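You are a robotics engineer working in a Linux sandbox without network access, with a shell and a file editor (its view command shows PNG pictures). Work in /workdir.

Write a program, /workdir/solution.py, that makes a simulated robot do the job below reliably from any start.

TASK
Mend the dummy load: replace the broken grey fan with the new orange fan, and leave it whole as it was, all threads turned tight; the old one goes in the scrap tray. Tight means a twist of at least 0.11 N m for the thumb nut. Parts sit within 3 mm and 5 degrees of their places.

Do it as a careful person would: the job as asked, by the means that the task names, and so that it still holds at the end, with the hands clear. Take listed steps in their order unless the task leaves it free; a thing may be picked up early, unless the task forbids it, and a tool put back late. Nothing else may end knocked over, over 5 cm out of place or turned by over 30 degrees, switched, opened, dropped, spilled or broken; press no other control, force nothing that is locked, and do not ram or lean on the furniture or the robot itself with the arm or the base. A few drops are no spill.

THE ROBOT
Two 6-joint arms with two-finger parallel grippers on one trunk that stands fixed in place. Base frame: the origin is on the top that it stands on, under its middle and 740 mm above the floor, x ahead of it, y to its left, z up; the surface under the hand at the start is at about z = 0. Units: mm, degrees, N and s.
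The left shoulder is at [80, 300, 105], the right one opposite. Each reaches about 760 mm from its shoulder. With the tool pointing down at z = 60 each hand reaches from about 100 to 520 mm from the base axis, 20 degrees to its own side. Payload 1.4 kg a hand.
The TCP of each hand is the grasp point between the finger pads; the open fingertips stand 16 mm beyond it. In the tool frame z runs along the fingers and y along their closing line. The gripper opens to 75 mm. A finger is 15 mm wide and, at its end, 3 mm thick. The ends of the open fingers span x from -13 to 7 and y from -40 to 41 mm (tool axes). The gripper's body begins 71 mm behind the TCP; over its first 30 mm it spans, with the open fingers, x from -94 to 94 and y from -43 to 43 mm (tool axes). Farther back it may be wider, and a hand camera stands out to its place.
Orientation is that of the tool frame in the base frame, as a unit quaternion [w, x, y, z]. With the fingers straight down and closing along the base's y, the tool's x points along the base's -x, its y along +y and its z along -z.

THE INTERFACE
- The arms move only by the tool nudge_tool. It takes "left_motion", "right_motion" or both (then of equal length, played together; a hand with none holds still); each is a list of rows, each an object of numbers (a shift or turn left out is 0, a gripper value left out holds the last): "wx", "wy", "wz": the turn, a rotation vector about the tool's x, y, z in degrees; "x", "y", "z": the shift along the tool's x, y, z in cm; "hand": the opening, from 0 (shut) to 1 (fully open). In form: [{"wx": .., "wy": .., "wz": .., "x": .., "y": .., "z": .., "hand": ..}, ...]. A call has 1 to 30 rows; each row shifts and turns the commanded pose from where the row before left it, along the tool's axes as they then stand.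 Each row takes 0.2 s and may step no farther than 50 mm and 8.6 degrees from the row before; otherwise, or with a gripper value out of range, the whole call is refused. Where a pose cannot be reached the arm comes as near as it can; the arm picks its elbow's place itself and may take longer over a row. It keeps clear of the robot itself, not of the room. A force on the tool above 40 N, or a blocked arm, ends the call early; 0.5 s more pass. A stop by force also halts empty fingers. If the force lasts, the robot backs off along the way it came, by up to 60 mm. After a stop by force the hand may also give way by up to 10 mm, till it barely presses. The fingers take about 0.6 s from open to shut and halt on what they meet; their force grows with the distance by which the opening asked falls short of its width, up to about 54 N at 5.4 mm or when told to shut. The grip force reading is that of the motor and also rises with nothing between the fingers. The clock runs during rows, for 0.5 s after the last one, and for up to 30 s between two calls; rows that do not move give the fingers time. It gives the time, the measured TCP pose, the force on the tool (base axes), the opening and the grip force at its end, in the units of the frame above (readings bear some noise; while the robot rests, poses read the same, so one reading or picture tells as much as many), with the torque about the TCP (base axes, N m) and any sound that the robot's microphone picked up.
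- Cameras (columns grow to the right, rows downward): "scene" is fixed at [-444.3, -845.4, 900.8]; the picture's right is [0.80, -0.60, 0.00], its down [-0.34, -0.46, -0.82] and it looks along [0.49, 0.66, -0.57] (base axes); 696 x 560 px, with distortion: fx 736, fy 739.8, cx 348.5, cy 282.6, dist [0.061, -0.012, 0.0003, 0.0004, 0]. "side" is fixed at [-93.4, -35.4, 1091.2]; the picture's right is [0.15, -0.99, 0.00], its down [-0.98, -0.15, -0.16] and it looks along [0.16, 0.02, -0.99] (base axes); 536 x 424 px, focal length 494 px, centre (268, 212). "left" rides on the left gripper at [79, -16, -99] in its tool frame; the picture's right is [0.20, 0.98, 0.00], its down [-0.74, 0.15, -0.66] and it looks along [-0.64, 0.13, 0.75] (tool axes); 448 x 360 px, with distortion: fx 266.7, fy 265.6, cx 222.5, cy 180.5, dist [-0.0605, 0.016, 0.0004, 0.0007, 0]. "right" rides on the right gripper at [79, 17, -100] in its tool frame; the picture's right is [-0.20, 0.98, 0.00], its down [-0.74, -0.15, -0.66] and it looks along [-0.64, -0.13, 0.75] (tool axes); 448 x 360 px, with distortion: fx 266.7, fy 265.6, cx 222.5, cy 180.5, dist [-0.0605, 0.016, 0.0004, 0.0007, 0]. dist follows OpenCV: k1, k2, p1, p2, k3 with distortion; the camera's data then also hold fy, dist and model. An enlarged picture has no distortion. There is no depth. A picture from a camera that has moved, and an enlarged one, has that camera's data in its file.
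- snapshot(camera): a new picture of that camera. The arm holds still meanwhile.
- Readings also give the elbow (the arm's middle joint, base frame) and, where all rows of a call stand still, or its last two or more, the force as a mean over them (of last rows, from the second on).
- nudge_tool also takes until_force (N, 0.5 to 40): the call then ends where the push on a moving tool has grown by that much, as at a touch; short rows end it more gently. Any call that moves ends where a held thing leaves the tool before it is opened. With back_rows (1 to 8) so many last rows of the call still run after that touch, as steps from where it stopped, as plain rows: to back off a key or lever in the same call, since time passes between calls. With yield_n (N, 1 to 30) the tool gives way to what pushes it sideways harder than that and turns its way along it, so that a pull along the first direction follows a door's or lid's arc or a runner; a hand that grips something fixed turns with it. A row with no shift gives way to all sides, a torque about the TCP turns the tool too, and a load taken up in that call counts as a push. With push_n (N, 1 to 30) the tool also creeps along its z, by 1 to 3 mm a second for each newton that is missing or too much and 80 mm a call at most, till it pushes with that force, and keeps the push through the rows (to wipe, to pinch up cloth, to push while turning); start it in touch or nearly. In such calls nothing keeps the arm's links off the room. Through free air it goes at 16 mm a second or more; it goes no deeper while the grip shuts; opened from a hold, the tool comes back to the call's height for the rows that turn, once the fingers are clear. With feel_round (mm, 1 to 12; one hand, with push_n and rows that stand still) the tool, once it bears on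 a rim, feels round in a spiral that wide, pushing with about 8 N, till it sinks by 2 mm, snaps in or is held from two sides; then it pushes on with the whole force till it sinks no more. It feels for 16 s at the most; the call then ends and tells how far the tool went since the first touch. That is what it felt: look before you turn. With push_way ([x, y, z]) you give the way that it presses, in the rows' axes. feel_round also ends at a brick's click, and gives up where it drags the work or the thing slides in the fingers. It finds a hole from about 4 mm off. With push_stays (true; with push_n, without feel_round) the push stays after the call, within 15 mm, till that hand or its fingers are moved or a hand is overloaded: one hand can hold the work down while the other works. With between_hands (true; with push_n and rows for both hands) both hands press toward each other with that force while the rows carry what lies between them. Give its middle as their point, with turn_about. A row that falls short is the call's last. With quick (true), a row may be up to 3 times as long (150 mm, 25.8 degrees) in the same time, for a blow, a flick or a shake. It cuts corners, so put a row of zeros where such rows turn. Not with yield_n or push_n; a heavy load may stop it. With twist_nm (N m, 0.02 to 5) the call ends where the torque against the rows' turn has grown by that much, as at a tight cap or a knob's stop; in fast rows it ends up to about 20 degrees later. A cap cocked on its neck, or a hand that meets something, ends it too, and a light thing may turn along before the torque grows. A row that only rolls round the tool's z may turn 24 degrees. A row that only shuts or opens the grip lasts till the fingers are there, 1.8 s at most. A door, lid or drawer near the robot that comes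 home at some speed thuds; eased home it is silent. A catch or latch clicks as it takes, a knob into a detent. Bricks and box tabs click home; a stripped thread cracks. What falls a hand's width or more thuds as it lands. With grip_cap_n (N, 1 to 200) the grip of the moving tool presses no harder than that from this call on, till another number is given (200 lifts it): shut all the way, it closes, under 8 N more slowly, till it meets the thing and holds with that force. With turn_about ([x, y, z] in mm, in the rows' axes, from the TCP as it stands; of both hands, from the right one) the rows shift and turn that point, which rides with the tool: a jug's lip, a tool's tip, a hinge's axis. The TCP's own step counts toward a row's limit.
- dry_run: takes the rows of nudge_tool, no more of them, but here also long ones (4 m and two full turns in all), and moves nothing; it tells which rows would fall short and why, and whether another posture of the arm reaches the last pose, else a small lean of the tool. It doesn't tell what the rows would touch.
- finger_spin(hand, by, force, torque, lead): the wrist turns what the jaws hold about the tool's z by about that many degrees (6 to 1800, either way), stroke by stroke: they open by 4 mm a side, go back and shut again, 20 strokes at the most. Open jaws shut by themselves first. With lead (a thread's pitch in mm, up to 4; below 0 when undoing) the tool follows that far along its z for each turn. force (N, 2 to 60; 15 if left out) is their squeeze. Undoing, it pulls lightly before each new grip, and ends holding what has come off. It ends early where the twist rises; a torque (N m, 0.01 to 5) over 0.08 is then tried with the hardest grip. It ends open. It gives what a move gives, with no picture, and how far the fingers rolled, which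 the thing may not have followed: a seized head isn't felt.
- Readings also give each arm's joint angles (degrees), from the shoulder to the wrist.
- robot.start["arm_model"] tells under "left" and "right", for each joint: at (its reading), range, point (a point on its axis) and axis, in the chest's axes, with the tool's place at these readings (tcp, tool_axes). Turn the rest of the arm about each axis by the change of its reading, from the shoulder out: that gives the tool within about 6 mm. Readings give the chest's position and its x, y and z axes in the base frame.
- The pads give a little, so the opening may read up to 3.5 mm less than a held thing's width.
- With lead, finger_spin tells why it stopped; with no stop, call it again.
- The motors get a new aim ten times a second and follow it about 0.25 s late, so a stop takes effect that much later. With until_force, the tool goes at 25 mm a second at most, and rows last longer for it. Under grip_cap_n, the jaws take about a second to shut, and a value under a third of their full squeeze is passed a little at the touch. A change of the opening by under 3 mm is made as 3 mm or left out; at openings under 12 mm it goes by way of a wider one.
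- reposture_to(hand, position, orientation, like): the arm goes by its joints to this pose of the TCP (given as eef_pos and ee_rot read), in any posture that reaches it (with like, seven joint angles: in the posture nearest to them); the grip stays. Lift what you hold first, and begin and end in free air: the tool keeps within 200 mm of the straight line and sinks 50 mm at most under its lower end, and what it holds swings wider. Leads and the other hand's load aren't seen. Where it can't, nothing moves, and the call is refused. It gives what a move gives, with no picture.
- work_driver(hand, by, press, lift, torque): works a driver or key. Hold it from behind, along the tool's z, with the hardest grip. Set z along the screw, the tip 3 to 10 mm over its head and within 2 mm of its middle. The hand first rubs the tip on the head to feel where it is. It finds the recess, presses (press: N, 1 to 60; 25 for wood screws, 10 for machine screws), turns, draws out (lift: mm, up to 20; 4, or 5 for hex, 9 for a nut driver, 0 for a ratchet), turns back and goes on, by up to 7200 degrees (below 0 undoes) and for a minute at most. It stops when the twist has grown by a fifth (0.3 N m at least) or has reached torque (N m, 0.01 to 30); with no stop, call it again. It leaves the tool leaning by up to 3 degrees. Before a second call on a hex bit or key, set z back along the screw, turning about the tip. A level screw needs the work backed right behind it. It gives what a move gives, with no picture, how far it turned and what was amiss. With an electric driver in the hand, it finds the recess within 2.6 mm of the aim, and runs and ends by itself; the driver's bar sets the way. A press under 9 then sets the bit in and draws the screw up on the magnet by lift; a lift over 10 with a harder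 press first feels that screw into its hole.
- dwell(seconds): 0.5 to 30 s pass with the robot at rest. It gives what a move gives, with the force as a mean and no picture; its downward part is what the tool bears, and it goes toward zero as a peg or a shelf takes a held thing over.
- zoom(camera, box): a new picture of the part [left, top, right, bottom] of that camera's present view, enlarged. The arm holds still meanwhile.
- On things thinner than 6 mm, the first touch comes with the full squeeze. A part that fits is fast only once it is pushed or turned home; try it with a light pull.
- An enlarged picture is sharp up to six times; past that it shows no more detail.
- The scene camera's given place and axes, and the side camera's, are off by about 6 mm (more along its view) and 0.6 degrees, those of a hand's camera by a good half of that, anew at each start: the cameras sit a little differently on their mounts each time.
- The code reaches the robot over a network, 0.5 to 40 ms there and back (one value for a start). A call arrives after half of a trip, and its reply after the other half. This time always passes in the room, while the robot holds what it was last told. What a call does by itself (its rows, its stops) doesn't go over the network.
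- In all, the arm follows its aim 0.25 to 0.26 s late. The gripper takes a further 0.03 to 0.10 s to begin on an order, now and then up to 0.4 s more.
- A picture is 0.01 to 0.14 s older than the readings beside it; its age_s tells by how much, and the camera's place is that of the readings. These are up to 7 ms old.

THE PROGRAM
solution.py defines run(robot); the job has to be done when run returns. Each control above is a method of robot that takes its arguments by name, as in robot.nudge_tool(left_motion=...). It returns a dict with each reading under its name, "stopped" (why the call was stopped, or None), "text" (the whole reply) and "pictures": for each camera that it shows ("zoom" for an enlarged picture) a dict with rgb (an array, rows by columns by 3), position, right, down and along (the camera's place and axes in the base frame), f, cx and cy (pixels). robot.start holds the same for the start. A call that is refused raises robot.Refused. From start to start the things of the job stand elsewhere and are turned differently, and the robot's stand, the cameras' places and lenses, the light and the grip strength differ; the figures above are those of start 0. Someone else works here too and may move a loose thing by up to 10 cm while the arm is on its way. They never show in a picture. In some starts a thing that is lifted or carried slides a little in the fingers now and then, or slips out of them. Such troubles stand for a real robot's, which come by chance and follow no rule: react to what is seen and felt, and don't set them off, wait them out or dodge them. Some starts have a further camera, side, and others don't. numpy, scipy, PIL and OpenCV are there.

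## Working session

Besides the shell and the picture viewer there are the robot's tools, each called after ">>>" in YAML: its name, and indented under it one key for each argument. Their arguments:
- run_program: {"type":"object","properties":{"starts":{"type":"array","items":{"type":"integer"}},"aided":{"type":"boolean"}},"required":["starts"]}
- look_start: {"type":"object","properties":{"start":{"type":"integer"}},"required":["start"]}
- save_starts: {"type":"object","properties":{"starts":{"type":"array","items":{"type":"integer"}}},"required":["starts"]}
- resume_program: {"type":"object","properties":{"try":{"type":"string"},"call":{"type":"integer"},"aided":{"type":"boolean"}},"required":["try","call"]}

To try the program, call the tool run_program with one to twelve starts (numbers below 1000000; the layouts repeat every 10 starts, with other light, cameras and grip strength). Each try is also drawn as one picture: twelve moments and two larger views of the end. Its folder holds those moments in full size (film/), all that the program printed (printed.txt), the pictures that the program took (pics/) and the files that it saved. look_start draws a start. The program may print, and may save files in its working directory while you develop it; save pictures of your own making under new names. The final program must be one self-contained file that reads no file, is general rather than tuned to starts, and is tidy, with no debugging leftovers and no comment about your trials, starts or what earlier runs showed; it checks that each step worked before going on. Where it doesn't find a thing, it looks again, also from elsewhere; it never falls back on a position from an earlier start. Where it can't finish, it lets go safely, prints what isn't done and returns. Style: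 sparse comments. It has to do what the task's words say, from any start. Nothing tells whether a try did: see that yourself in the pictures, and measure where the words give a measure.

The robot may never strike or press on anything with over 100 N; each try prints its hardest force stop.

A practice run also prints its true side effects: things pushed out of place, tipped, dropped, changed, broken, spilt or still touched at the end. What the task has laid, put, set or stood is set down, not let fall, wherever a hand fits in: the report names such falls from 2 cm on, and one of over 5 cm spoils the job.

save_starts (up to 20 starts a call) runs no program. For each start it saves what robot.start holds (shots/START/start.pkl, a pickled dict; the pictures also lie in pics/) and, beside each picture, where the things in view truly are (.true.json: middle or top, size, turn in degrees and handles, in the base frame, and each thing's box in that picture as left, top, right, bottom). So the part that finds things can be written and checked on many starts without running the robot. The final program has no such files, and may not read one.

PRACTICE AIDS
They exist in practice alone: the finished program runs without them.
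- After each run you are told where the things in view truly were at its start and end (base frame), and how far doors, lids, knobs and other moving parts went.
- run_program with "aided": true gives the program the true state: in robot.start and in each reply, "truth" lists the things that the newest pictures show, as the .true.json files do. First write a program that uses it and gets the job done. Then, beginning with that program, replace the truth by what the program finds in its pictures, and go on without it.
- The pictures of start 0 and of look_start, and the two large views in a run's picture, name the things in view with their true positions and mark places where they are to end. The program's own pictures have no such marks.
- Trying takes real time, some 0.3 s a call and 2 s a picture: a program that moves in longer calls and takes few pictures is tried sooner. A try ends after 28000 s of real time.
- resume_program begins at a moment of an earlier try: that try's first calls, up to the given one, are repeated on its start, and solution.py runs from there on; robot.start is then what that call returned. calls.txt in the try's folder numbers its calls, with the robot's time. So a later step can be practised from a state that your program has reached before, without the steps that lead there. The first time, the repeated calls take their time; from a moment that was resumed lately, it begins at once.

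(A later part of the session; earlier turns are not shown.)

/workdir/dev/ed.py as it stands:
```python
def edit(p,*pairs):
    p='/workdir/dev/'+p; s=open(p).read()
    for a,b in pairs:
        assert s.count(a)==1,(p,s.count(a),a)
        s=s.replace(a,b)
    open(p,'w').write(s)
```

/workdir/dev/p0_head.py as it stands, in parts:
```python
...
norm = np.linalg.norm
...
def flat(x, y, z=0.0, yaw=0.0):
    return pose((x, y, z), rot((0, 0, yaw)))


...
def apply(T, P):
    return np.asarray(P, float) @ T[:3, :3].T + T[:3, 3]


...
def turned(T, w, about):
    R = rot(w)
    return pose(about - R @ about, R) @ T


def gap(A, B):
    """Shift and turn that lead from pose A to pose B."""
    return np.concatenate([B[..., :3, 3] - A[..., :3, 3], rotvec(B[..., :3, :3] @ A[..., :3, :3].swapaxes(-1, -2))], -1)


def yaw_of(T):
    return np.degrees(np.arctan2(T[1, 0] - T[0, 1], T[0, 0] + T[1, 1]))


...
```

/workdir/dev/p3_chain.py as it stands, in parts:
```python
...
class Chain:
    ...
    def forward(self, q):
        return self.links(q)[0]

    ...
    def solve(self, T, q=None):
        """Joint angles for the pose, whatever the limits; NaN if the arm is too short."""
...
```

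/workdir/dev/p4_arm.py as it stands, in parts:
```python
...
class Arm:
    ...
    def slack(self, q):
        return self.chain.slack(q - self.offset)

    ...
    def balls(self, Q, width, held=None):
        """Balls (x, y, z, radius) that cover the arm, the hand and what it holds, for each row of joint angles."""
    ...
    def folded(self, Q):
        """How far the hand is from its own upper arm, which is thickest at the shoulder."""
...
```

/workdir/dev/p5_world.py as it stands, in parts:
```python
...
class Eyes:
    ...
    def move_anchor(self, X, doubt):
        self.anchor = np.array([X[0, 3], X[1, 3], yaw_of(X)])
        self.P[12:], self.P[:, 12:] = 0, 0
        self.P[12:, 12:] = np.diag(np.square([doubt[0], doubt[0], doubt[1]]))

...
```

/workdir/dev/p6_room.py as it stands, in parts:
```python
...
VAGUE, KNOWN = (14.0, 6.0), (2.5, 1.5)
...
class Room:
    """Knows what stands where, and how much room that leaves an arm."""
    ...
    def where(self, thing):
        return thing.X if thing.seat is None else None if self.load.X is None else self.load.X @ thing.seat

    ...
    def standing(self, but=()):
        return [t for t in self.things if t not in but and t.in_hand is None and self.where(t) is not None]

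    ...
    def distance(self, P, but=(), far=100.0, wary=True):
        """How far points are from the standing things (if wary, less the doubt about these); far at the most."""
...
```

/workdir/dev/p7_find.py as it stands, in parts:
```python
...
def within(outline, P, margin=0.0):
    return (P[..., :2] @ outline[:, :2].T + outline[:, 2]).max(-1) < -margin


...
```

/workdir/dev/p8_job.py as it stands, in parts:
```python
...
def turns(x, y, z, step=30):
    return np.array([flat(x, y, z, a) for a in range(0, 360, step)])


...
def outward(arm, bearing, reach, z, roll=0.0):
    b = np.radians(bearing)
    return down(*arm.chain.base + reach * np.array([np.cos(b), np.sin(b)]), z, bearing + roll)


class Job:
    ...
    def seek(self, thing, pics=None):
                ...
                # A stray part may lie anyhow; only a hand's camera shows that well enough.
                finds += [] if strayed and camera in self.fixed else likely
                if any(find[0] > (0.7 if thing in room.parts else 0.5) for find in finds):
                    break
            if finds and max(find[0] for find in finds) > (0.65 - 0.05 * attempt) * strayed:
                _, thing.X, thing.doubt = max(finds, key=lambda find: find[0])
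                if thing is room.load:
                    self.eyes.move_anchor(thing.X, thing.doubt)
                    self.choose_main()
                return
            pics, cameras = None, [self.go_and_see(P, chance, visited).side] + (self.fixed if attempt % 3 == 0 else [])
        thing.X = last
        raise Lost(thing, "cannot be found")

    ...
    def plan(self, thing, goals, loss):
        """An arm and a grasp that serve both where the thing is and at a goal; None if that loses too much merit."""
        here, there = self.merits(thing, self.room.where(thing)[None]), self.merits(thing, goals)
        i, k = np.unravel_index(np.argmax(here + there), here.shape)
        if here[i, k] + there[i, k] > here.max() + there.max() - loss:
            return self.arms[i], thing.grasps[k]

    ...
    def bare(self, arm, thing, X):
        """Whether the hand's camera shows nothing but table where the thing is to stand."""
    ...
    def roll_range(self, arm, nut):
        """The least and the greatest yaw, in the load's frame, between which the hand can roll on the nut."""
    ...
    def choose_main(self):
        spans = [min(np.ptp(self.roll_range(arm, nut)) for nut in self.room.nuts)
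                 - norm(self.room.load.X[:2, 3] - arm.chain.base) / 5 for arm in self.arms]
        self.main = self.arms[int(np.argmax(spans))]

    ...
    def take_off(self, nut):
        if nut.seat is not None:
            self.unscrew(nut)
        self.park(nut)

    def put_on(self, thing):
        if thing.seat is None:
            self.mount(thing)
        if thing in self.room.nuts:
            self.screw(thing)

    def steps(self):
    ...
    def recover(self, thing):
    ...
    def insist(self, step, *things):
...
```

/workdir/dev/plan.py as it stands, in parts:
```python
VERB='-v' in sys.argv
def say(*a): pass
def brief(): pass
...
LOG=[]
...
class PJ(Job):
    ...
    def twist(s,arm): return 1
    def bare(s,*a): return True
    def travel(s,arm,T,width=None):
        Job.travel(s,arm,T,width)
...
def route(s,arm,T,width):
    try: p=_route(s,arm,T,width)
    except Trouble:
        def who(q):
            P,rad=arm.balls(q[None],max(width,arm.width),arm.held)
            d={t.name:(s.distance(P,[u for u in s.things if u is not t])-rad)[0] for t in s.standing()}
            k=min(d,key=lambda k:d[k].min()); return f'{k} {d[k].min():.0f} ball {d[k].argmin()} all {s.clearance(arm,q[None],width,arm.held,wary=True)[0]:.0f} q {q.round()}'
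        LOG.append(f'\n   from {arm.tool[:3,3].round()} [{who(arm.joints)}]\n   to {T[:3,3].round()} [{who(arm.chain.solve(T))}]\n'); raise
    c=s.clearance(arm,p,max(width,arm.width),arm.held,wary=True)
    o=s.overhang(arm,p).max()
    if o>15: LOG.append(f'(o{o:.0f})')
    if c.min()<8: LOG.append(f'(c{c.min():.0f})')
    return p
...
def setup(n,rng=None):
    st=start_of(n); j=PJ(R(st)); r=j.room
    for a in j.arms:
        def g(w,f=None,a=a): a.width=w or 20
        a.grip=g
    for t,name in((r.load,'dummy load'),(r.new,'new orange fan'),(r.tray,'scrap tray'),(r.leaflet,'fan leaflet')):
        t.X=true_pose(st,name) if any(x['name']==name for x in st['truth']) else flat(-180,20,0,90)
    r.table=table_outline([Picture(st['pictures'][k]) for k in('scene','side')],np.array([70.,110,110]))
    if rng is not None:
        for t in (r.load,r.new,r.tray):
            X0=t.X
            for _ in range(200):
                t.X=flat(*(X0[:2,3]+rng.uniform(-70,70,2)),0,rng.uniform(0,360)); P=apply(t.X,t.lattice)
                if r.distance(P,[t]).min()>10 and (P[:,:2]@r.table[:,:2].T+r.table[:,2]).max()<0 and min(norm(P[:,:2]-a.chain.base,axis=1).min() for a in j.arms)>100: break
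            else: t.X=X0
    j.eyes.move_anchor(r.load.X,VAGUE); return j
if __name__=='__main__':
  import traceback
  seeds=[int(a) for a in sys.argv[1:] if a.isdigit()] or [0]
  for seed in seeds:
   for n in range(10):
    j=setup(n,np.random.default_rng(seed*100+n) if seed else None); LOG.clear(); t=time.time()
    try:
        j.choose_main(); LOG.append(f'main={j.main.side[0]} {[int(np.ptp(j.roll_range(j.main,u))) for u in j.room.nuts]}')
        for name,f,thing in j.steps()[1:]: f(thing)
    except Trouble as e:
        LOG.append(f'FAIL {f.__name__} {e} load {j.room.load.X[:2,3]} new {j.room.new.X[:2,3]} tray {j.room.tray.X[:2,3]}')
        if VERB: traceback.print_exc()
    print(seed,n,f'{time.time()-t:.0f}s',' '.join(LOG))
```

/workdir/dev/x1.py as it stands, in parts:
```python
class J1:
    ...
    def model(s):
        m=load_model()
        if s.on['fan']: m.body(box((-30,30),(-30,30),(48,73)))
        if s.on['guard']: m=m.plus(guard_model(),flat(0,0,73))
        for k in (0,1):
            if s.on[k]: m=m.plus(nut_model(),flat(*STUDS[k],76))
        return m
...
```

View /workdir/runs/037_start72/film.png

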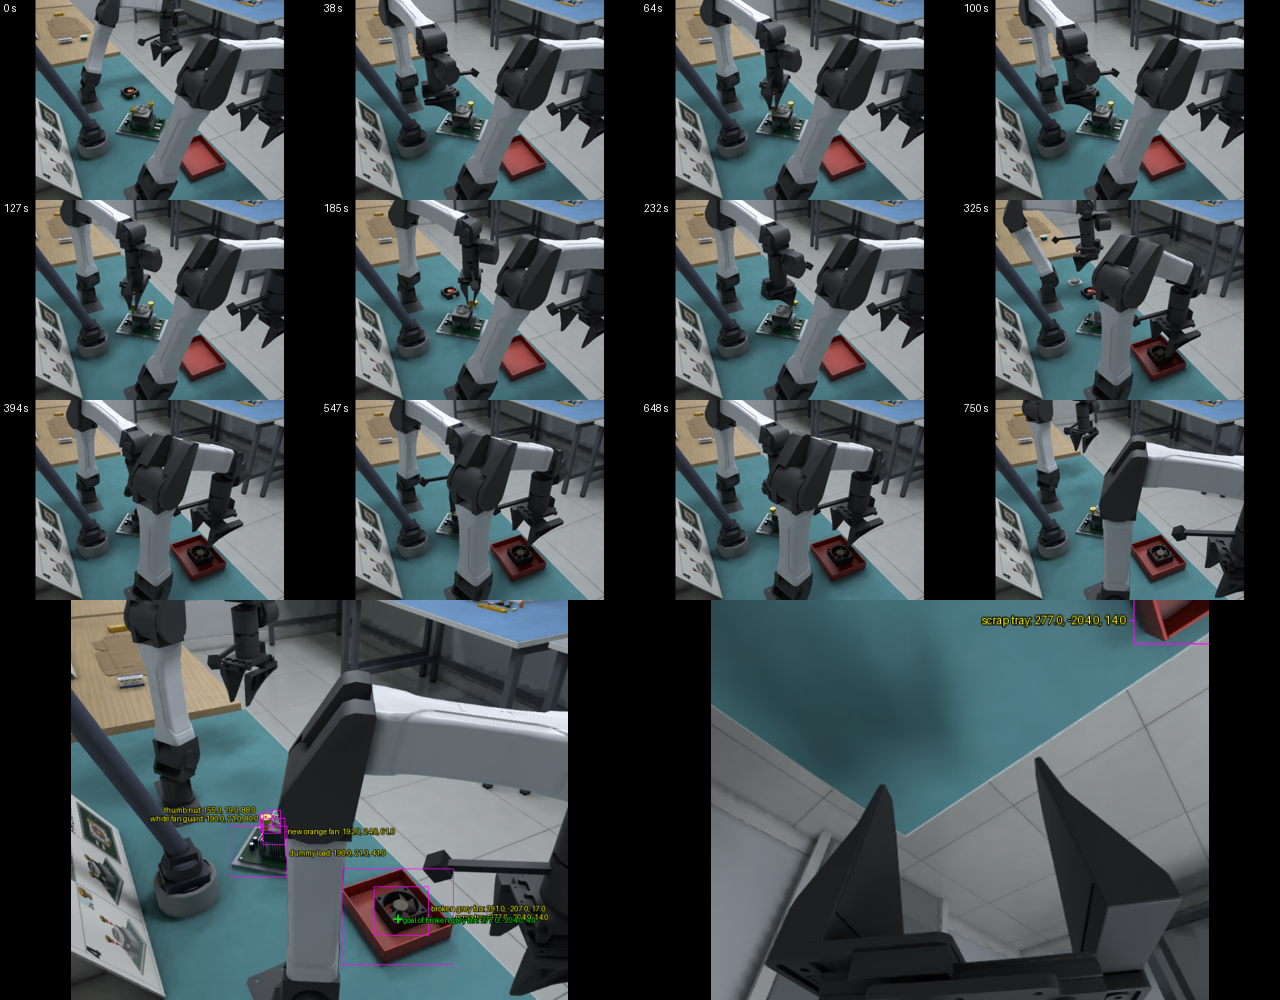

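```bash
cd /workdir; ls runs/037_start72 runs/037_start72/film; head -c 1500 runs/037_start72/calls.txt; echo; cat runs/037_start72/printed.txt | head; ls runs/037_start72/pics | wc -l
```

```text
runs/037_start72:
calls.txt
film
film.png
pics
printed.txt
solution.py

runs/037_start72/film:
00_0s.png
01_38s.png
02_64s.png
03_100s.png
04_127s.png
05_185s.png
06_232s.png
07_325s.png
08_394s.png
09_547s.png
10_648s.png
11_750s.png
1 2.3 s zoom
2 8.3 s zoom
3 10.8 s zoom
4 15.0 s reposture_to
5 16.4 s nudge_tool
6 16.4 s snapshot
7 16.4 s zoom
8 21.9 s nudge_tool
9 21.9 s zoom
10 24.3 s nudge_tool
11 24.3 s zoom
12 27.3 s nudge_tool
13 27.3 s zoom
14 27.6 s zoom
15 28.7 s nudge_tool
16 29.6 s nudge_tool
17 32.7 s nudge_tool
18 33.6 s nudge_tool
19 37.5 s nudge_tool
20 38.5 s nudge_tool
21 39.8 s nudge_tool
22 42.9 s nudge_tool
23 43.8 s nudge_tool
24 47.7 s nudge_tool
25 48.6 s nudge_tool
26 50.0 s nudge_tool
27 53.1 s nudge_tool
28 54.0 s nudge_tool
29 57.9 s nudge_tool
30 57.9 s zoom
31 58.0 s zoom
32 59.1 s nudge_tool
33 60.4 s nudge_tool
34 63.5 s nudge_tool
35 64.4 s nudge_tool
36 68.3 s nudge_tool
37 69.2 s nudge_tool
38 70.6 s nudge_tool
39 73.7 s nudge_tool
40 74.6 s nudge_tool
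41 78.5 s nudge_tool
42 80.0 s nudge_tool
43 83.2 s nudge_tool
44 84.1 s nudge_tool
45 88.0 s nudge_tool
46 88.0 s zoom
47 88.1 s zoom
48 89.2 s nudge_tool
49 90.7 s nudge_tool
50 93.8 s nudge_tool
51 94.8 s nudge_tool
52 98.7 s nudge_tool
53 100.0 s nudge_tool
54 103.1 s nudge_tool
55 104.4 s nudge_tool
56 105.4 s nudge_tool
57 106.3 s nudge_tool
58 110.2 s nudge_tool
59 111.7 s nudge_tool
60 114.8 s nudge_tool
61 116.2 s nudge_tool
62 117.2 s nudge_tool
63 118.1 s nudge_tool
64 122.0 s nudge_tool
65 122.0 s zoom
66 122.1 s zoom
67 123.7 s nudge_tool
68 126.9 s nudge_tool
69 128.2 s nudge_tool
70 129.3 s nudge_tool
71 129.3 s zoom
72 135.3 s nudge_tool
73 135.3 s zoom
74 135.3 s snapshot
75 136.9 s nudge_tool
76 138.2 s 
Done: the orange fan is in, the guard and the nuts are back on, the grey fan is in the tray.
264
```

```bash
cd /workdir; ls runs/037_start72/pics | grep png | tr '\n' ' '; cat dev/sheet.py
```

```text
000_left.png 000_right.png 000_scene.png 000_side.png 001_zoom.png 002_zoom.png 004_zoom.png 008_left.png 009_zoom.png 012_zoom.png 014_zoom.png 017_zoom.png 018_zoom.png 039_zoom.png 040_zoom.png 060_zoom.png 061_zoom.png 084_zoom.png 085_zoom.png 091_zoom.png 094_zoom.png 095_left.png 102_zoom.png 105_zoom.png 107_zoom.png 109_zoom.png 110_zoom.png 127_zoom.png 128_zoom.png 146_zoom.png 147_zoom.png 166_zoom.png 167_zoom.png 174_zoom.png 176_zoom.png 177_left.png 184_zoom.png 186_zoom.png 188_zoom.png 190_zoom.png 193_zoom.png 198_zoom.png 201_zoom.png 202_left.png 209_zoom.png 212_right.png 213_zoom.png 215_zoom.png 217_zoom.png 221_zoom.png 223_zoom.png 228_zoom.png 230_zoom.png 231_zoom.png 237_zoom.png 241_zoom.png 243_zoom.png 245_zoom.png 247_zoom.png 249_zoom.png 252_zoom.png 255_zoom.png 256_zoom.png 258_zoom.png 262_zoom.png 264_zoom.png 265_zoom.png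 268_zoom.png 269_zoom.png 273_zoom.png 274_zoom.png 278_zoom.png 282_left.png 283_scene.png 284_side.png 285_zoom.png 287_zoom.png 289_zoom.png 293_zoom.png 296_zoom.png 299_zoom.png 303_zoom.png 304_zoom.png 306_zoom.png 309_zoom.png 311_zoom.png 312_zoom.png 314_zoom.png 315_zoom.png 319_zoom.png 320_zoom.png 323_zoom.png 326_zoom.png 328_zoom.png 331_zoom.png 333_zoom.png 334_zoom.png 336_zoom.png 340_zoom.png 344_zoom.png 346_zoom.png 347_zoom.png 357_zoom.png 358_zoom.png 372_zoom.png 373_zoom.png 387_zoom.png 388_zoom.png 423_zoom.png 424_zoom.png 444_zoom.png 445_zoom.png 449_zoom.png 451_zoom.png 453_zoom.png 456_zoom.png 458_zoom.png 459_zoom.png 461_zoom.png 463_zoom.png 465_zoom.png 466_zoom.png 476_zoom.png 477_zoom.png 491_zoom.png 492_zoom.png 508_zoom.png 509_zoom.png 543_zoom.png 544_zoom.png 562_zoom.png 563_zoom.png import sys,cv2,numpy as np
out=sys.argv[1]; cols=int(sys.argv[2]); ims=[cv2.imread(f) for f in sys.argv[3:]]
h=max(i.shape[0] for i in ims);w=max(i.shape[1] for i in ims)
ims=[cv2.copyMakeBorder(i,0,h-i.shape[0],0,w-i.shape[1],0) for i in ims]
while len(ims)%cols: ims.append(np.zeros_like(ims[0]))
cv2.imwrite(out,np.vstack([np.hstack(ims[i:i+cols]) for i in range(0,len(ims),cols)]))
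```

```bash
cd /workdir/runs/037_start72/pics; python3 /workdir/dev/sheet.py /workdir/v/g72.png 4 014_zoom.png 190_zoom.png 209_zoom.png 278_zoom.png 282_left.png 289_zoom.png 315_zoom.png 562_zoom.png
```

```text
(no output)
```

View /workdir/v/g72.png

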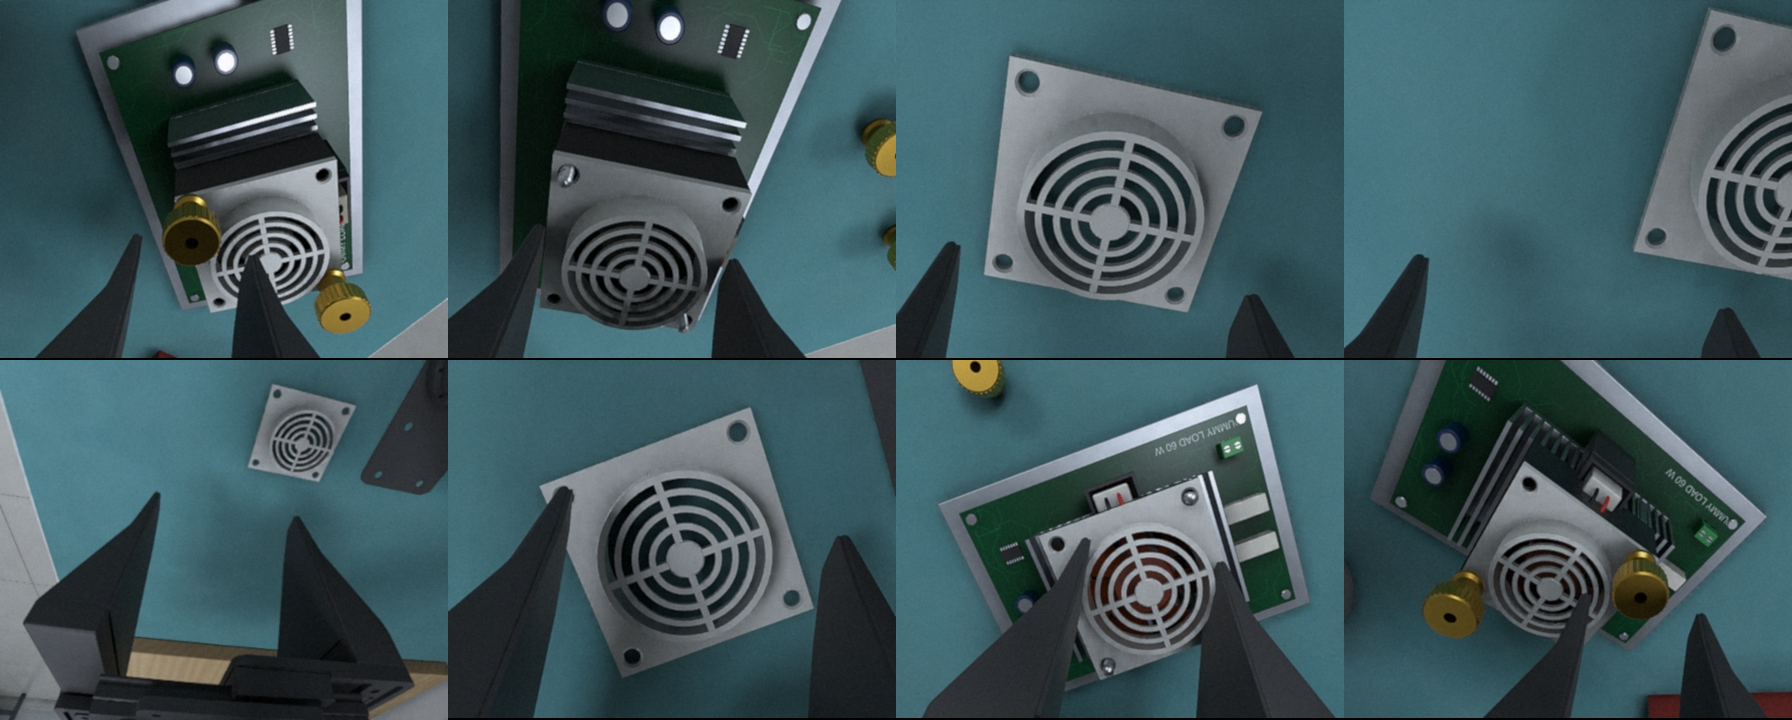

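```bash
cd /workdir; ls shots | tr '\n' ' '; python3 - <<'E'
import cv2,numpy as np,glob
ims=[cv2.resize(cv2.imread(glob.glob(f'/workdir/runs/037_start7{n}/pics/000_scene.png')[0]),(400,320)) for n in range(10)]
cv2.imwrite('/workdir/v/scenes.png',np.vstack([np.hstack(ims[:5]),np.hstack(ims[5:])]))
E
(timeout 560 dev/mk dev/plan.py 1 2 3 > /tmp/plan_a.txt 2>&1 &  timeout 560 dev/mk dev/plan.py 4 5 6 > /tmp/plan_b.txt 2>&1; wait); cat /tmp/plan_a.txt /tmp/plan_b.txt | grep -c main; grep -h -B2 FAIL /tmp/plan_a.txt /tmp/plan_b.txt | cut -c1-420
```

```text
0 1 10 11 12 13 14 15 16 17 18 19 2 3 4 5 6 7 8 9 60
   from [ 398. -295.  145.] [stand 42 ball 50 all 22 q [ 1. 26. 68. 87. 89.  1.]]
   to [ -12. -142.   74.] [stand 13 ball 61 all 5 q [125. -14. 129.  65.  90. -43.]]
 FAIL put_on the arm finds no free way load [172. 105.] new [ -15.4  -140.94] tray [212.94 407.43]
--
   from [247. 369.  60.] [grey fan 19 ball 1 all 19 q [-28.  -6. 125.  61.  90.  34.]]
   to [  95. -119.   61.] [orange fan 8 ball 19 all -4 q [86. 47. 54. 80. 90. -5.]]
 FAIL put_on the arm finds no free way load [171.  69.] new [  95.44 -121.73] tray [247.96 372.1 ]
--
   from [447. 580.  60.] [tray 17 ball 1 all 17 q [ -31.   45.   56.   78.   90. -112.]]
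   to [110. -22.  61.] [leaflet 5 ball 61 all -3 q [ 63.   3. 125.  44.  66. 109.]]
 FAIL put_on the arm finds no free way load [332. 331.] new [111.71 -20.33] tray [447.09 577.29]
--
5 8 4s main=r [248, 248] (c-21) @260,-239 @279,-80 r:guardf47 @239,-360 r:grey f37 rest:l267,419 (c4) @198,142 r:orangf135 r:guardf47 r:thumbf47 (c8) s181 r:thumbf133 (c8) s196
5 9 6s main=l [248, 248] (c-27) @259,200 @280,100 l:guardf59 @139,520 l:grey f52 (c3) @283,390 l:orangf165 l:guardf56 l:thumbf77 (c8) s195 l:thumbf125 (c8) s182
6 0 2s main=l [240, 248] (c-12) @280,99 @239,220 l:guardf50 @179,519 l:grey f83 (c4) @278,365 FAIL put_on the orange fan lies where no hand gets at it load [172. 105.] new [ 28.88 -91.82] tray [272.27 358.43]
```

View /workdir/v/scenes.png

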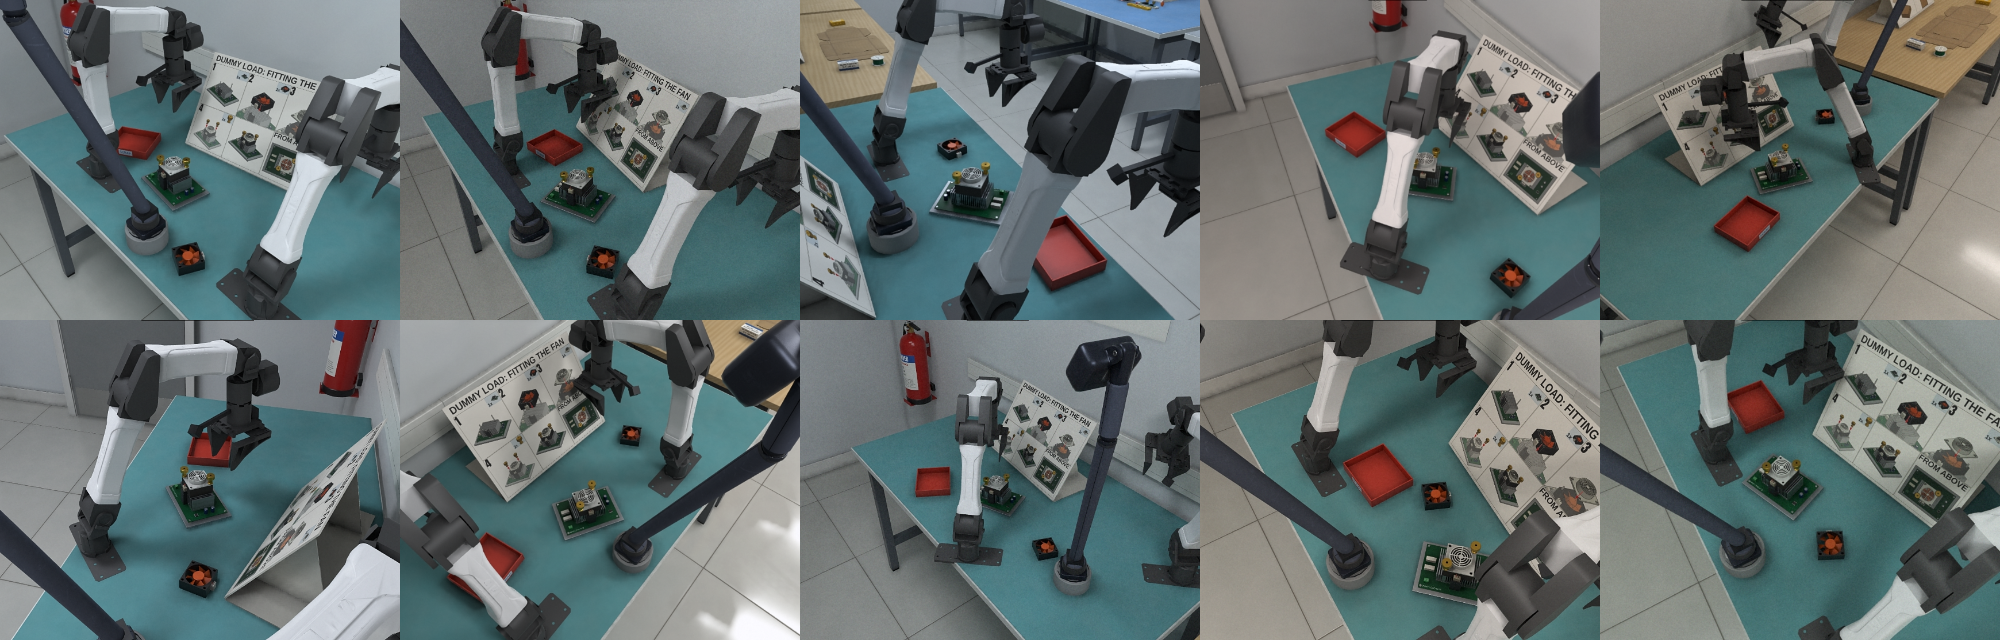

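```bash
cd /workdir/dev; python3 - <<'E'
from ed import edit
edit('p8_job.py',('''                    self.choose_main()
                return
''','''                    self.choose_main()
                if thing is room.guard:
                    thing.X = min(thing.X @ turns(0, 0, 0, thing.period), key=lambda X: norm(gap(X, last)[3:]))
                return
'''))
s=open('plan.py').read()
a=s.index("    if rng is not None:"); b=s.index("    j.eyes.move_anchor")
s=s[:a]+'''    if rng is not None:
        things=(r.leaflet,r.load,r.new,r.tray); X0={t:t.X for t in things}; tab=r.table.copy()
        mirror=rng.random()<.5
        if mirror:
            tab[:,1]*=-1
            for t in things: X0[t]=flat(X0[t][0,3],-X0[t][1,3],0,180-yaw_of(X0[t]))
        for _ in range(2000):
            G=turned(flat(*rng.uniform(-35,35,2)),(0,0,rng.uniform(-12,12)),X0[r.load][:3,3])
            n2=tab[:,:2]@G[:2,:2].T; r.table=np.c_[n2,tab[:,2]-n2@G[:2,3]]
            for t in things: t.X=None
            for t in things:
                jit,tw={r.leaflet:(30,15),r.load:(25,180),r.new:(50,180),r.tray:(40,40)}[t]
                X=G@X0[t]; X=flat(*(X[:2,3]+rng.uniform(-jit,jit,2)),0,yaw_of(X)+rng.uniform(-tw,tw)); P=apply(X,t.lattice if t is not r.leaflet else t.model.points)
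                if r.distance(P,wary=False).min()<25 or not within(r.table,P,-20).all(): break
                d=min(norm(X[:2,3]-a.chain.base) for a in j.arms)
                if t is not r.leaflet and not 150<d<(470 if t is r.tray else 340): break
                t.X=X
            else: break
        else: raise SystemExit('no layout')
        LOG.append('M' if mirror else '-')
'''+s[b:]
s=s.replace("LOG.clear(); t=time.time()","t=time.time()").replace("    j=setup(n,np.random","    LOG.clear(); j=setup(n,np.random")
s=s.replace("for name,f,thing in j.steps()[1:]: f(thing)","for name,f,thing in j.steps()[1:]: j.insist(f,thing)\n        for a in j.arms: j.insist(j.withdraw,a)")
s=s.replace("def say(*a): pass","import traceback\ndef say(*a):\n    if a[0]=='TROUBLE': LOG.append('!'+a[1][:40])")
s=s.replace("    def bare(s,*a): return True","    def bare(s,*a): return True\n    def recover(s,thing): pass")
s=s.replace("load {j.room.load.X[:2,3]} new {j.room.new.X[:2,3]} tray {j.room.tray.X[:2,3]}","\"+' '.join(f'{t.name} {j.room.where(t)[:2,3].round()} {yaw_of(j.room.where(t)):.0f}' for t in (j.room.load,j.room.new,j.room.tray,j.room.leaflet))+f\"").replace("LOG.append(f'FAIL {f.__name__} {e} \"","LOG.append(f'FAIL {f.__name__} {e} '").replace("+f\"')",")")
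s=s.replace("        LOG.append(f'\\n   from","        if VERB: LOG.append(f'\\n   from").replace("]\\n'); raise","]\\n')\n        raise")
s=s.replace("' '.join(LOG))","' '.join(LOG),flush=True)")
open('plan.py','w').write(s)
E
cd /workdir; (timeout 560 dev/mk dev/plan.py 1 2 3 4 5 > /tmp/plan_a.txt 2>&1 &  timeout 560 dev/mk dev/plan.py 6 7 8 9 10 > /tmp/plan_b.txt 2>&1; wait); cat /tmp/plan_a.txt /tmp/plan_b.txt | grep -c main; grep -h  'FAIL\|!\|Error' /tmp/plan_a.txt /tmp/plan_b.txt | cut -c1-620
```

```text
100
2 0 11s - main=l [248, 240] @279,200 @259,259 l:guardf58 @159,519 l:grey f85 (c4) @282,381 r:orang^f36 !NoWay('the arm finds no free way') r:orang/^f48 !NoWay('the arm finds no free way') !Lost('the orange fan lies where no hand  !Lost('the orange fan lies where no hand  !Lost('the orange fan lies where no hand  !Lost('the orange fan lies where no hand  !Lost('the orange fan lies where no hand  FAIL put_on the orange fan lies where no hand gets at it load [192. 102.] 110 orange fan [ -11. -130.] -179 tray [285. 383.] -35 leaflet [459.   8.] -86
2 3 0s - main=l [240, 240] !NoWay("a place is out of the arm's reach !NoWay("a place is out of the arm's reach !NoWay("a place is out of the arm's reach !NoWay("a place is out of the arm's reach !NoWay("a place is out of the arm's reach !NoWay("a place is out of the arm's reach !NoWay("a place is out of the arm's reach FAIL take_off a place is out of the arm's reach load [398. 288.] -3 orange fan [192.  -3.] -96 tray [429. 528.] -77 leaflet [590. 130.] -107
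6 4 24s M main=r [248, 239] @199,-439 @259,-499 r:guardf62 (c7) @219,59 r:grey f87 (o24) (c6) (c4) @386,-550 r:orangf48 (o19) r:guardf139 !NoWay('the arm finds no free way') r:guardf140 (o22) (o17) r:thumbf61 (c8) s182 r:thumbf100 (c8) s203 rest:r267,-419
7 0 16s M main=r [248, 248] (c-5) (c8) @259,-199 @280,-80 r:guardf96 @359,-360 r:grey f89 (c4) @213,-357 l:orang/^f43 !NoWay('the arm finds no free way') l:orang^f33 (o38) (c3) (o38) (c4) @238,42 r:orang^f165 rest:l267,419 r:guardf108 r:thumbf71 (c7) s188 r:thumbf135 (c8) s202 rest:l267,419 rest:r267,-419
```

```bash
cd /workdir; cat > /tmp/dbg.py <<'E'
E
sed '/^if __name__/,$d' dev/plan.py > dev/planlib.py; cat dev/planlib.py > /tmp/dbg.py; cat >> /tmp/dbg.py <<'E'
VERB=True
j=setup(3,np.random.default_rng(203)); j.choose_main(); a=j.main; r=j.room
print(a.chain.limits)
for z in (110,125,138,150,165):
    ok=[rr for rr in range(80,520,5) if a.slack(a.chain.solve(outward(a,0,rr,z)))>1]; print(z,ok[0],ok[-1])
for nut in r.nuts: print(r.where(nut)[:3,3], j.roll_range(a,nut))
try: j.take_off(r.nuts[0])
except Trouble: traceback.print_exc(limit=-4)
LOG.clear()
j=setup(0,np.random.default_rng(200)); j.choose_main(); r=j.room
for name,f,thing in j.steps()[1:5]: j.insist(f,thing)
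LOG.clear()
try: j.insist(j.put_on,r.new)
except Trouble: pass
print(' '.join(LOG))
E
dev/mk /tmp/dbg.py 2>&1 | cut -c1-250
```

```text
Traceback (most recent call last):
  File "/tmp/run_10747.py", line 2200, in travel
    Job.travel(s,arm,T,width)
    ~~~~~~~~~~^^^^^^^^^^^^^^^
  File "/tmp/run_10747.py", line 1528, in travel
    path = self.room.route(arm, T, width or arm.width)
  File "/tmp/run_10747.py", line 2203, in route
    try: p=_route(s,arm,T,width)
           ~~~~~~^^^^^^^^^^^^^^^
  File "/tmp/run_10747.py", line 1128, in route
    raise NoWay("a place is out of the arm's reach")
NoWay: a place is out of the arm's reach
[[-148.  173.]
 [ -88.  118.]
 [   2.  175.]
 [ -88.   88.]
 [   2.  178.]
 [-118.  118.]]
110 80 395
125 80 375
138 90 355
150 115 335
165 150 295
[423.69 311.74  76.  ] (np.float64(-115.55882018701448), np.float64(124.44117981298552))
[371.48 264.05  76.  ] (np.float64(-123.99107067481613), np.float64(116.00892932518387))
r:orang^f36 
   from [ 398. -295.  145.] [leaflet 5 ball 15 all 5 q [ 1. 26. 68. 87. 89.  1.]]
   to [  -8. -130.   74.] [stand 10 ball 61 all 2 q [123. -14. 129.  65.  90. -58.]]
 !NoWay('the arm finds no free way') r:orang/^f48 
   from [ 398. -295.  145.] [leaflet 5 ball 15 all 5 q [ 1. 26. 68. 87. 89.  1.]]
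   to [  -8. -130.   74.] [stand 14 ball 7 all 14 q [137.   3. 123.  73. 107. -42.]]
 !NoWay('the arm finds no free way') !Lost('the orange fan lies where no hand  !Lost('the orange fan lies where no hand  !Lost('the orange fan lies where no hand  !Lost('the orange fan lies where no hand  !Lost('the orange fan lies where no hand 
```

```bash
cd /workdir; cat dev/planlib.py > /tmp/dbg.py; cat >> /tmp/dbg.py <<'E'
j=setup(0,np.random.default_rng(200)); j.choose_main(); r=j.room
for name,f,thing in j.steps()[1:5]: j.insist(f,thing)
_cl=Room.clearance; N=[0]
def cl(s,arm,Q,width,held=None,but=(),wary=False):
    c=_cl(s,arm,Q,width,held,but,wary)
    if wary and len(Q)>12 and N[0]<14:
        N[0]+=1; k=c.argmin(); q=Q[k]
        P,rad=arm.balls(q[None],width,held)
        d={t.name:(s.distance(P,[u for u in s.things if u is not t])-rad)[0] for t in s.standing()}
        w=min(d,key=lambda k:d[k].min())
        print(len(Q),k,c[k].round(),w,d[w].min().round(),d[w].argmin(),'fold',arm.folded(q[None]).round(),arm.chain.forward(q)[:3,3].round(),q.round(), c[-8:].round())
    return c
Room.clearance=cl
try: j.put_on(r.new)
except Trouble as e: print(e)
E
dev/mk /tmp/dbg.py 2>&1 | cut -c1-250; python3 - <<'E'
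import glob,re
for f in sorted(glob.glob('/workdir/runs/*/moves.txt')):
    s=open(f).read()
    for key in('dum','scr'):
        m=[tuple(map(int,x)) for x in re.findall(key+r'\[(-?\d+),(-?\d+),-?\d+\]y(-?\d+)',s)]
        if m and max(abs(a[0]-m[0][0])+abs(a[1]-m[0][1]) for a in m)>8: print(f.split('/')[3],key,m[0],m[-1])
E
```

```text
36 2 -44.0 leaflet -36.0 61 fold [75.] [ 382. -248.  149.] [ 9. 23. 71. 86. 89. -3.] [ 1.  1.  0. -0.  1.  2.  2.  2.]
41 30 -25.0 stand -17.0 61 fold [63.] [  27. -111.  144.] [110. -12. 111.  81.  90. -52.] [ 1.  1.  0. -0.  1.  2.  2.  2.]
47 37 -17.0 stand -9.0 61 fold [53.] [  17. -122.  141.] [115. -14. 114.  81.  90. -54.] [ 1.  1.  0. -0.  1.  2.  2.  2.]
37 2 -44.0 leaflet -36.0 61 fold [74.] [ 382. -248.  150.] [ 9. 23. 71. 86. 89. -3.] [ 1. -1. -2. -1.  0.  2.  2.  2.]
41 29 -22.0 stand -16.0 35 fold [68.] [  27. -111.  163.] [110. -11. 106.  85.  90. -52.] [ 1. -1. -2. -1.  0.  2.  2.  2.]
47 36 -15.0 stand -7.0 61 fold [58.] [  17. -122.  160.] [115. -14. 109.  85.  90. -54.] [ 1. -1. -2. -1.  0.  2.  2.  2.]
52 41 -12.0 stand -4.0 61 fold [53.] [  17. -130.  159.] [115. -15. 109.  85.  90. -47.] [ 1. -1. -2. -1.  0.  2.  2.  2.]
37 2 -41.0 leaflet -33.0 61 fold [75.] [ 381. -251.  151.] [ 9. 23. 72. 86. 90. -2.] [ 1.  1.  0. -0.  1.  2.  2.  2.]
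55 41 -75.0 stand -67.0 61 fold [62.] [-10. -77. 163.] [112.   1.  95.  84.  90. -23.] [ 1. -1. -2. -1.  0.  2.  2.  2.]
42 2 -45.0 leaflet -37.0 61 fold [76.] [ 382. -246.  148.] [ 9. 23. 71. 86. 89. -1.] [ 1.  1.  0. -0.  1.  2.  2.  2.]
47 32 -90.0 stand -82.0 60 fold [116.] [-23. -33. 164.] [114.   8.  87.  85.  90. -49.] [ 1. -1. -2. -1.  0.  2.  2.  2.]
44 30 -76.0 stand -68.0 61 fold [119.] [ 11. -38. 117.] [110.  -1. 108.  74.  90. -86.] [ 1.  1.  0. -0.  1.  2.  2.  2.]
38 2 -42.0 leaflet -34.0 61 fold [83.] [ 373. -243.  145.] [ 9. 21. 75. 84. 90.  6.] [ 1. -1. -2. -1.  0.  2.  2.  2.]
47 37 -14.0 stand -6.0 61 fold [48.] [  18. -129.  141.] [115. -15. 114.  81.  90. -47.] [ 1.  1.  0. -0.  1.  2.  2.  2.]
the arm finds no free way
016_start23 dum (342, 303, -79) (374, 210, -92)
016_start23 scr (436, 555, -111) (442, 565, -112)
016_start25 dum (338, 317, -99) (278, 281, -76)
016_start28 dum (184, -133, -45) (241, -208, 1)
016_start28 scr (172, 184, -89) (161, 235, -99)
017_start28 dum (184, -133, -45) (178, -136, -43)
022_start46 dum (170, -21, -119) (177, -58, -163)
023_start51 dum (171, 69, -62) (205, 34, 79)
023_start53 dum (342, 303, -79) (327, 312, -75)
024_start4 dum (332, 331, -169) (352, 271, 155)
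027_start18 dum (184, -133, -45) (392, -356, -94)
```

```bash
cd /workdir; python3 - <<'E'
import glob,re
for run in '016_start25 016_start28 022_start46 023_start51 023_start53 024_start4 027_start18'.split():
    last=None; t='';out=[]
    for l in open(f'/workdir/runs/{run}/moves.txt'):
        if l.startswith('#'): t=l.split(' nudge')[0][:16]
        m=re.search(r'dum\[(-?\d+),(-?\d+),-?\d+\]y(-?\d+)',l)
        if m:
            p=tuple(map(int,m.groups()))
            if last is None or sum(abs(a-b) for a,b in zip(p,last))>5: out.append((t,l.split()[0],p))
            last=p
    print(run,out[:5])
    print('   ',open(f'/workdir/runs/{run}/printed.txt').read()[:500].replace('\n',' | '))
E
```

```text
016_start25 [('', 'survey', (338, 317, -99)), ('#173 t=248.3', 'dum[278,401,53]y-20t8', (278, 401, -20)), ('#178 t=258.2', 'dum[263,292,41]y-90t0', (263, 292, -90)), ('#181 t=262.4', 'dum[274,288,41]y-85t0', (274, 288, -85)), ('#186 t=265.8', 'dum[276,282,60]y-77t15', (276, 282, -77))]
    #1 identify load scene [320. 310.   0.] 0.8121057678547993 619 [325.78 318.24  -4.34] -99.65403088596803 | #2 identify tray side [505. 500.   0.] 0.8814754478452284 226 [500.1  498.64   2.19] 51.72199656706832 | #3 identify orange fan scene [195.  90.   0.] 0.8451994571341643 314 [196.84  94.56  -3.37] 33.485220752288164 | #3 survey [('load', array([326., 318.]), -100), ('orange fan', array([197.,  95.]), 33), ('tray', array([500., 499.]), 52), ('leaflet', array([460.,  40.]), 27), ('mast', array([0.,
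016_start28 [('', 'survey', (184, -133, -45)), ('#256 t=308.6', 'dum[142,-23,53]y44t10', (142, -23, 44)), ('#378 t=460.4', 'dum[241,-208,41]y1t0', (241, -208, 1))]
    #1 identify load scene [ 195. -125.    0.] 0.8466474791513563 678 [ 187.28 -133.24    9.21] -45.072641131629446 | #2 identify tray scene [190. 190.   0.] 0.7879628799030266 226 [177.42 187.88   6.34] 91.4495260240535 | #3 identify orange fan scene [270.  55.   0.] 0.8583201045056444 300 [260.2   53.73  10.55] 65.90219432239266 | #3 survey [('load', array([ 187., -133.]), -45), ('orange fan', array([260.,  54.]), 66), ('tray', array([177., 188.]), 91), ('leaflet', array([460., -45.]), 82), ('mast', arr
022_start46 [('', 'done', (170, -21, -119)), ('#59 t=111.1', 'dum[177,-58,41]y-163t0', (177, -58, -163))]
    [0 #3 t=0] #60 TROUBLE Lost('the load is not where it was') | [1 #90 t=158]    #151 nudge_tool {'grip_cap_n': 30} w=0.4 stopped in row 1 (right hand): the held thing left the tool; the commanded pose is now the measured one | #153 TROUBLE Lost('the load is not where it was') | [2 #183 t=309] [3 #205 t=338] [4 #230 t=377] [5 #265 t=416] [6 #296 t=454] #397 tight [-0.55  0.12  0.81 -0.1  -0.13  0.02] | [7 #397 t=613] #503 tight [-0.19 -0.34  1.22 -0.    0.15 -0.02] | [8 #503 t=771] Done: the orange fan is i
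023_start51 [('', 'done', (171, 69, -62)), ('#49 t=98.0', 'dum[205,34,41]y79t0', (205, 34, 79))]
    [0 #3 t=0] #49 TROUBLE Lost('the load is not where it was') | [1 #89 t=160] [2 #158 t=280] [3 #178 t=310] [4 #203 t=346] [5 #261 t=416] [6 #301 t=460] #398 tight [-0.41 -0.    1.24 -0.22  0.05 -0.05] | [7 #398 t=615] #564 tight [-0.35 -0.06  0.81  0.06 -0.07 -0.02] | [8 #564 t=840] Done: the orange fan is in, the guard and the nuts are back on, the grey fan is in the tray. | wall 2610 cpu 37 | 
023_start53 [('', 'done', (342, 303, -79)), ('#525 t=692.9', 'dum[339,306,41]y-78t0', (339, 306, -78)), ('#557 t=724.9', 'dum[333,309,41]y-77t0', (333, 309, -77)), ('#593 t=766.4', 'dum[327,312,41]y-75t0', (327, 312, -75))]
    [0 #3 t=0]    #66 nudge_tool {} w=0.0 stopped in row 26 (left hand): the held thing left the tool; the commanded pose is now the measured one | #66 TROUBLE Lost('the thumb nut is not where it was') | [1 #70 t=126] [2 #133 t=244] [3 #155 t=272]    #166 nudge_tool {} w=27.8 stopped in row 6 (left hand): the held thing left the tool; the commanded pose is now the measured one | #166 TROUBLE Lost('the grey fan is not where it was') | [4 #190 t=309] [5 #249 t=372] [6 #277 t=399] #435 tight [ 0.83  0.35  0.61
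024_start4 [('#65 t=123.6 dwel', 'dum[332,331,41]y-169t0', (332, 331, -169)), ('#440 t=481.6 dwe', 'dum[352,271,41]y155t0', (352, 271, 155))]
       #64 nudge_tool {} w=34.2 thud |  | #65 DROP thumb nut at [278. 459.  72.] #65 TROUBLE Lost('the thumb nut is not where it was') | #72 found k0 [280. 463.  18.] tilt 0 truth [([352.0, 361.0, 88.0], 0), ([281.0, 463.0, 12.0], 0)] #82 OK t=143    #84 nudge_tool {} w=34.0 thud |  | #85 DROP thumb nut at [278. 457.  83.] #85 TROUBLE Lost('the thumb nut is not where it was') | #92 found k2 [333. 480.  10.] tilt 90 truth [([352.0, 361.0, 88.0], 0), ([337.0, 483.0, 10.0], 90)] #138 TROUBLE Trouble('the fingers d
027_start18 [('', 'dum[184,-133,41]y-45t0', (184, -133, -45)), ('#359 t=1096.2', 'dum[392,-356,41]y-94t0', (392, -356, -94))]
    #175 TROUBLE Lost('the grey fan is not where it was') | #185 found k0 [249.  58.  15.] tilt 0 truth [([184.0, 157.0, 17.0], 0)] #185 TROUBLE Lost('the grey fan lies where no hand gets at it') | #190 found k0 [249.  56.  15.] tilt 0 truth [([184.0, 157.0, 17.0], 0)] #224 TROUBLE Lost('the grey fan is not where it was') | #262 found k0 [181. 204.  62.] tilt 36 truth [([184.0, 159.0, 17.0], 0)] #264 TROUBLE Lost('the grey fan is not where it was') | #291 found k0 [ 245. -194.   18.] tilt 30 truth [([184.0,
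```

```bash
cd /workdir; cat dev/planlib.py > dev/plan_mv.py; cat >> dev/plan_mv.py <<'E'
def move(j,t,rng):
    r=j.room; X0=t.X; riders=[p for p in r.parts if p.seat is not None] if t is r.load else [r.old] if t is r.tray and r.old.seat is None else []
    for _ in range(500):
        a=rng.uniform(0,2*np.pi); d=rng.uniform(40,100)
        X=flat(*(X0[:2,3]+d*np.array([np.cos(a),np.sin(a)])),0,rng.uniform(0,360)); P=apply(X,t.lattice)
        if r.distance(P,[t,*riders],wary=False).min()>12 and within(r.table,P,0).all(): break
    else: return
    t.X=X; t.doubt=VAGUE
    if t is r.load: j.eyes.move_anchor(X,VAGUE); j.choose_main()
    LOG.append(f'<{t.name} to {X[:2,3].round()} y{yaw_of(X):.0f} d{[int(norm(X[:2,3]-a.chain.base)) for a in j.arms]}>')
def case(which,seed,n):
    LOG.clear(); rng=np.random.default_rng(seed*100+n); j=setup(n); r=j.room; j.choose_main()
    t,when={'load':(r.load,rng.choice([0,1,4,6])),'new':(r.new,4),'tray':(r.tray,3),'guard':(r.guard,5),'nut':(r.nuts[0],6)}[which]
    return j,t,when,rng
if __name__=='__main__':
  which=sys.argv[1]
  for seed in map(int,sys.argv[2:]):
   for n in range(10):
    j,t,when,rng=case(which,seed,n)
    try:
        for k,(name,f,thing) in enumerate(j.steps()[1:]):
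            if k==when: LOG.clear(); move(j,t,rng)
            j.insist(f,thing)
        for a in j.arms: j.insist(j.withdraw,a)
    except Trouble as e: LOG.append(f'FAIL {name}: {e}')
    L=[l for i,l in enumerate(LOG) if i==0 or l!=LOG[i-1]]
    print(which,seed,n,' '.join(L),flush=True)
E
(timeout 570 dev/mk dev/plan_mv.py load 1 2 3 4 5 6 7 8 > /tmp/plan_a.txt 2>&1 &  timeout 570 dev/mk dev/plan_mv.py new 1 2 3 4 5 6 7 8 > /tmp/plan_b.txt 2>&1; wait); wc -l /tmp/plan_a.txt /tmp/plan_b.txt; grep -h  'FAIL\|Error' /tmp/plan_a.txt /tmp/plan_b.txt | sed 's/>.*FAIL/> FAIL/' | cut -c1-220
```

```text
   80 /tmp/plan_a.txt
   80 /tmp/plan_b.txt
  160 total
load 1 0 <load to [247.  93.] y-76 d[279, 434]> FAIL fit and tighten thumb nut 1: the thumb nut lies where no hand gets at it
load 4 0 <load to [219. 100.] y9 d[255, 430]> FAIL fit and tighten thumb nut 1: the thumb nut lies where no hand gets at it
load 4 1 <load to [208.   7.] y90 d[328, 340]> FAIL take off thumb nut 2: a place is out of the arm's reach
load 6 2 <load to [258. -38.] y-165 d[391, 328]> FAIL take off thumb nut 2: a place is out of the arm's reach
load 8 7 <load to [226. 243.] y-89 d[175, 567]> FAIL fit and tighten thumb nut 2: the hand has no room to turn a thumb nut
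new 1 7 <orange fan to [57. 79.] y150 d[220, 379]> FAIL fit the orange fan: the orange fan lies where no hand gets at it
new 2 6 <orange fan to [ 165. -254.] y116 d[563, 114]> FAIL fit the orange fan: the orange fan lies where no hand gets at it
new 5 2 <orange fan to [168. 313.] y168 d[109, 622]> FAIL fit the orange fan: the orange fan lies where no hand gets at it
new 5 6 <orange fan to [ 190. -274.] y117 d[588, 132]> FAIL fit the orange fan: the orange fan lies where no hand gets at it
new 7 0 <orange fan to [  63. -142.] y94 d[441, 158]> FAIL fit the orange fan: the orange fan lies where no hand gets at it
new 7 6 <orange fan to [ 178. -286.] y137 d[597, 118]> FAIL fit the orange fan: the orange fan lies where no hand gets at it
new 7 7 <orange fan to [ 71. 140.] y-79 d[160, 440]> FAIL fit the orange fan: the orange fan lies where no hand gets at it
```

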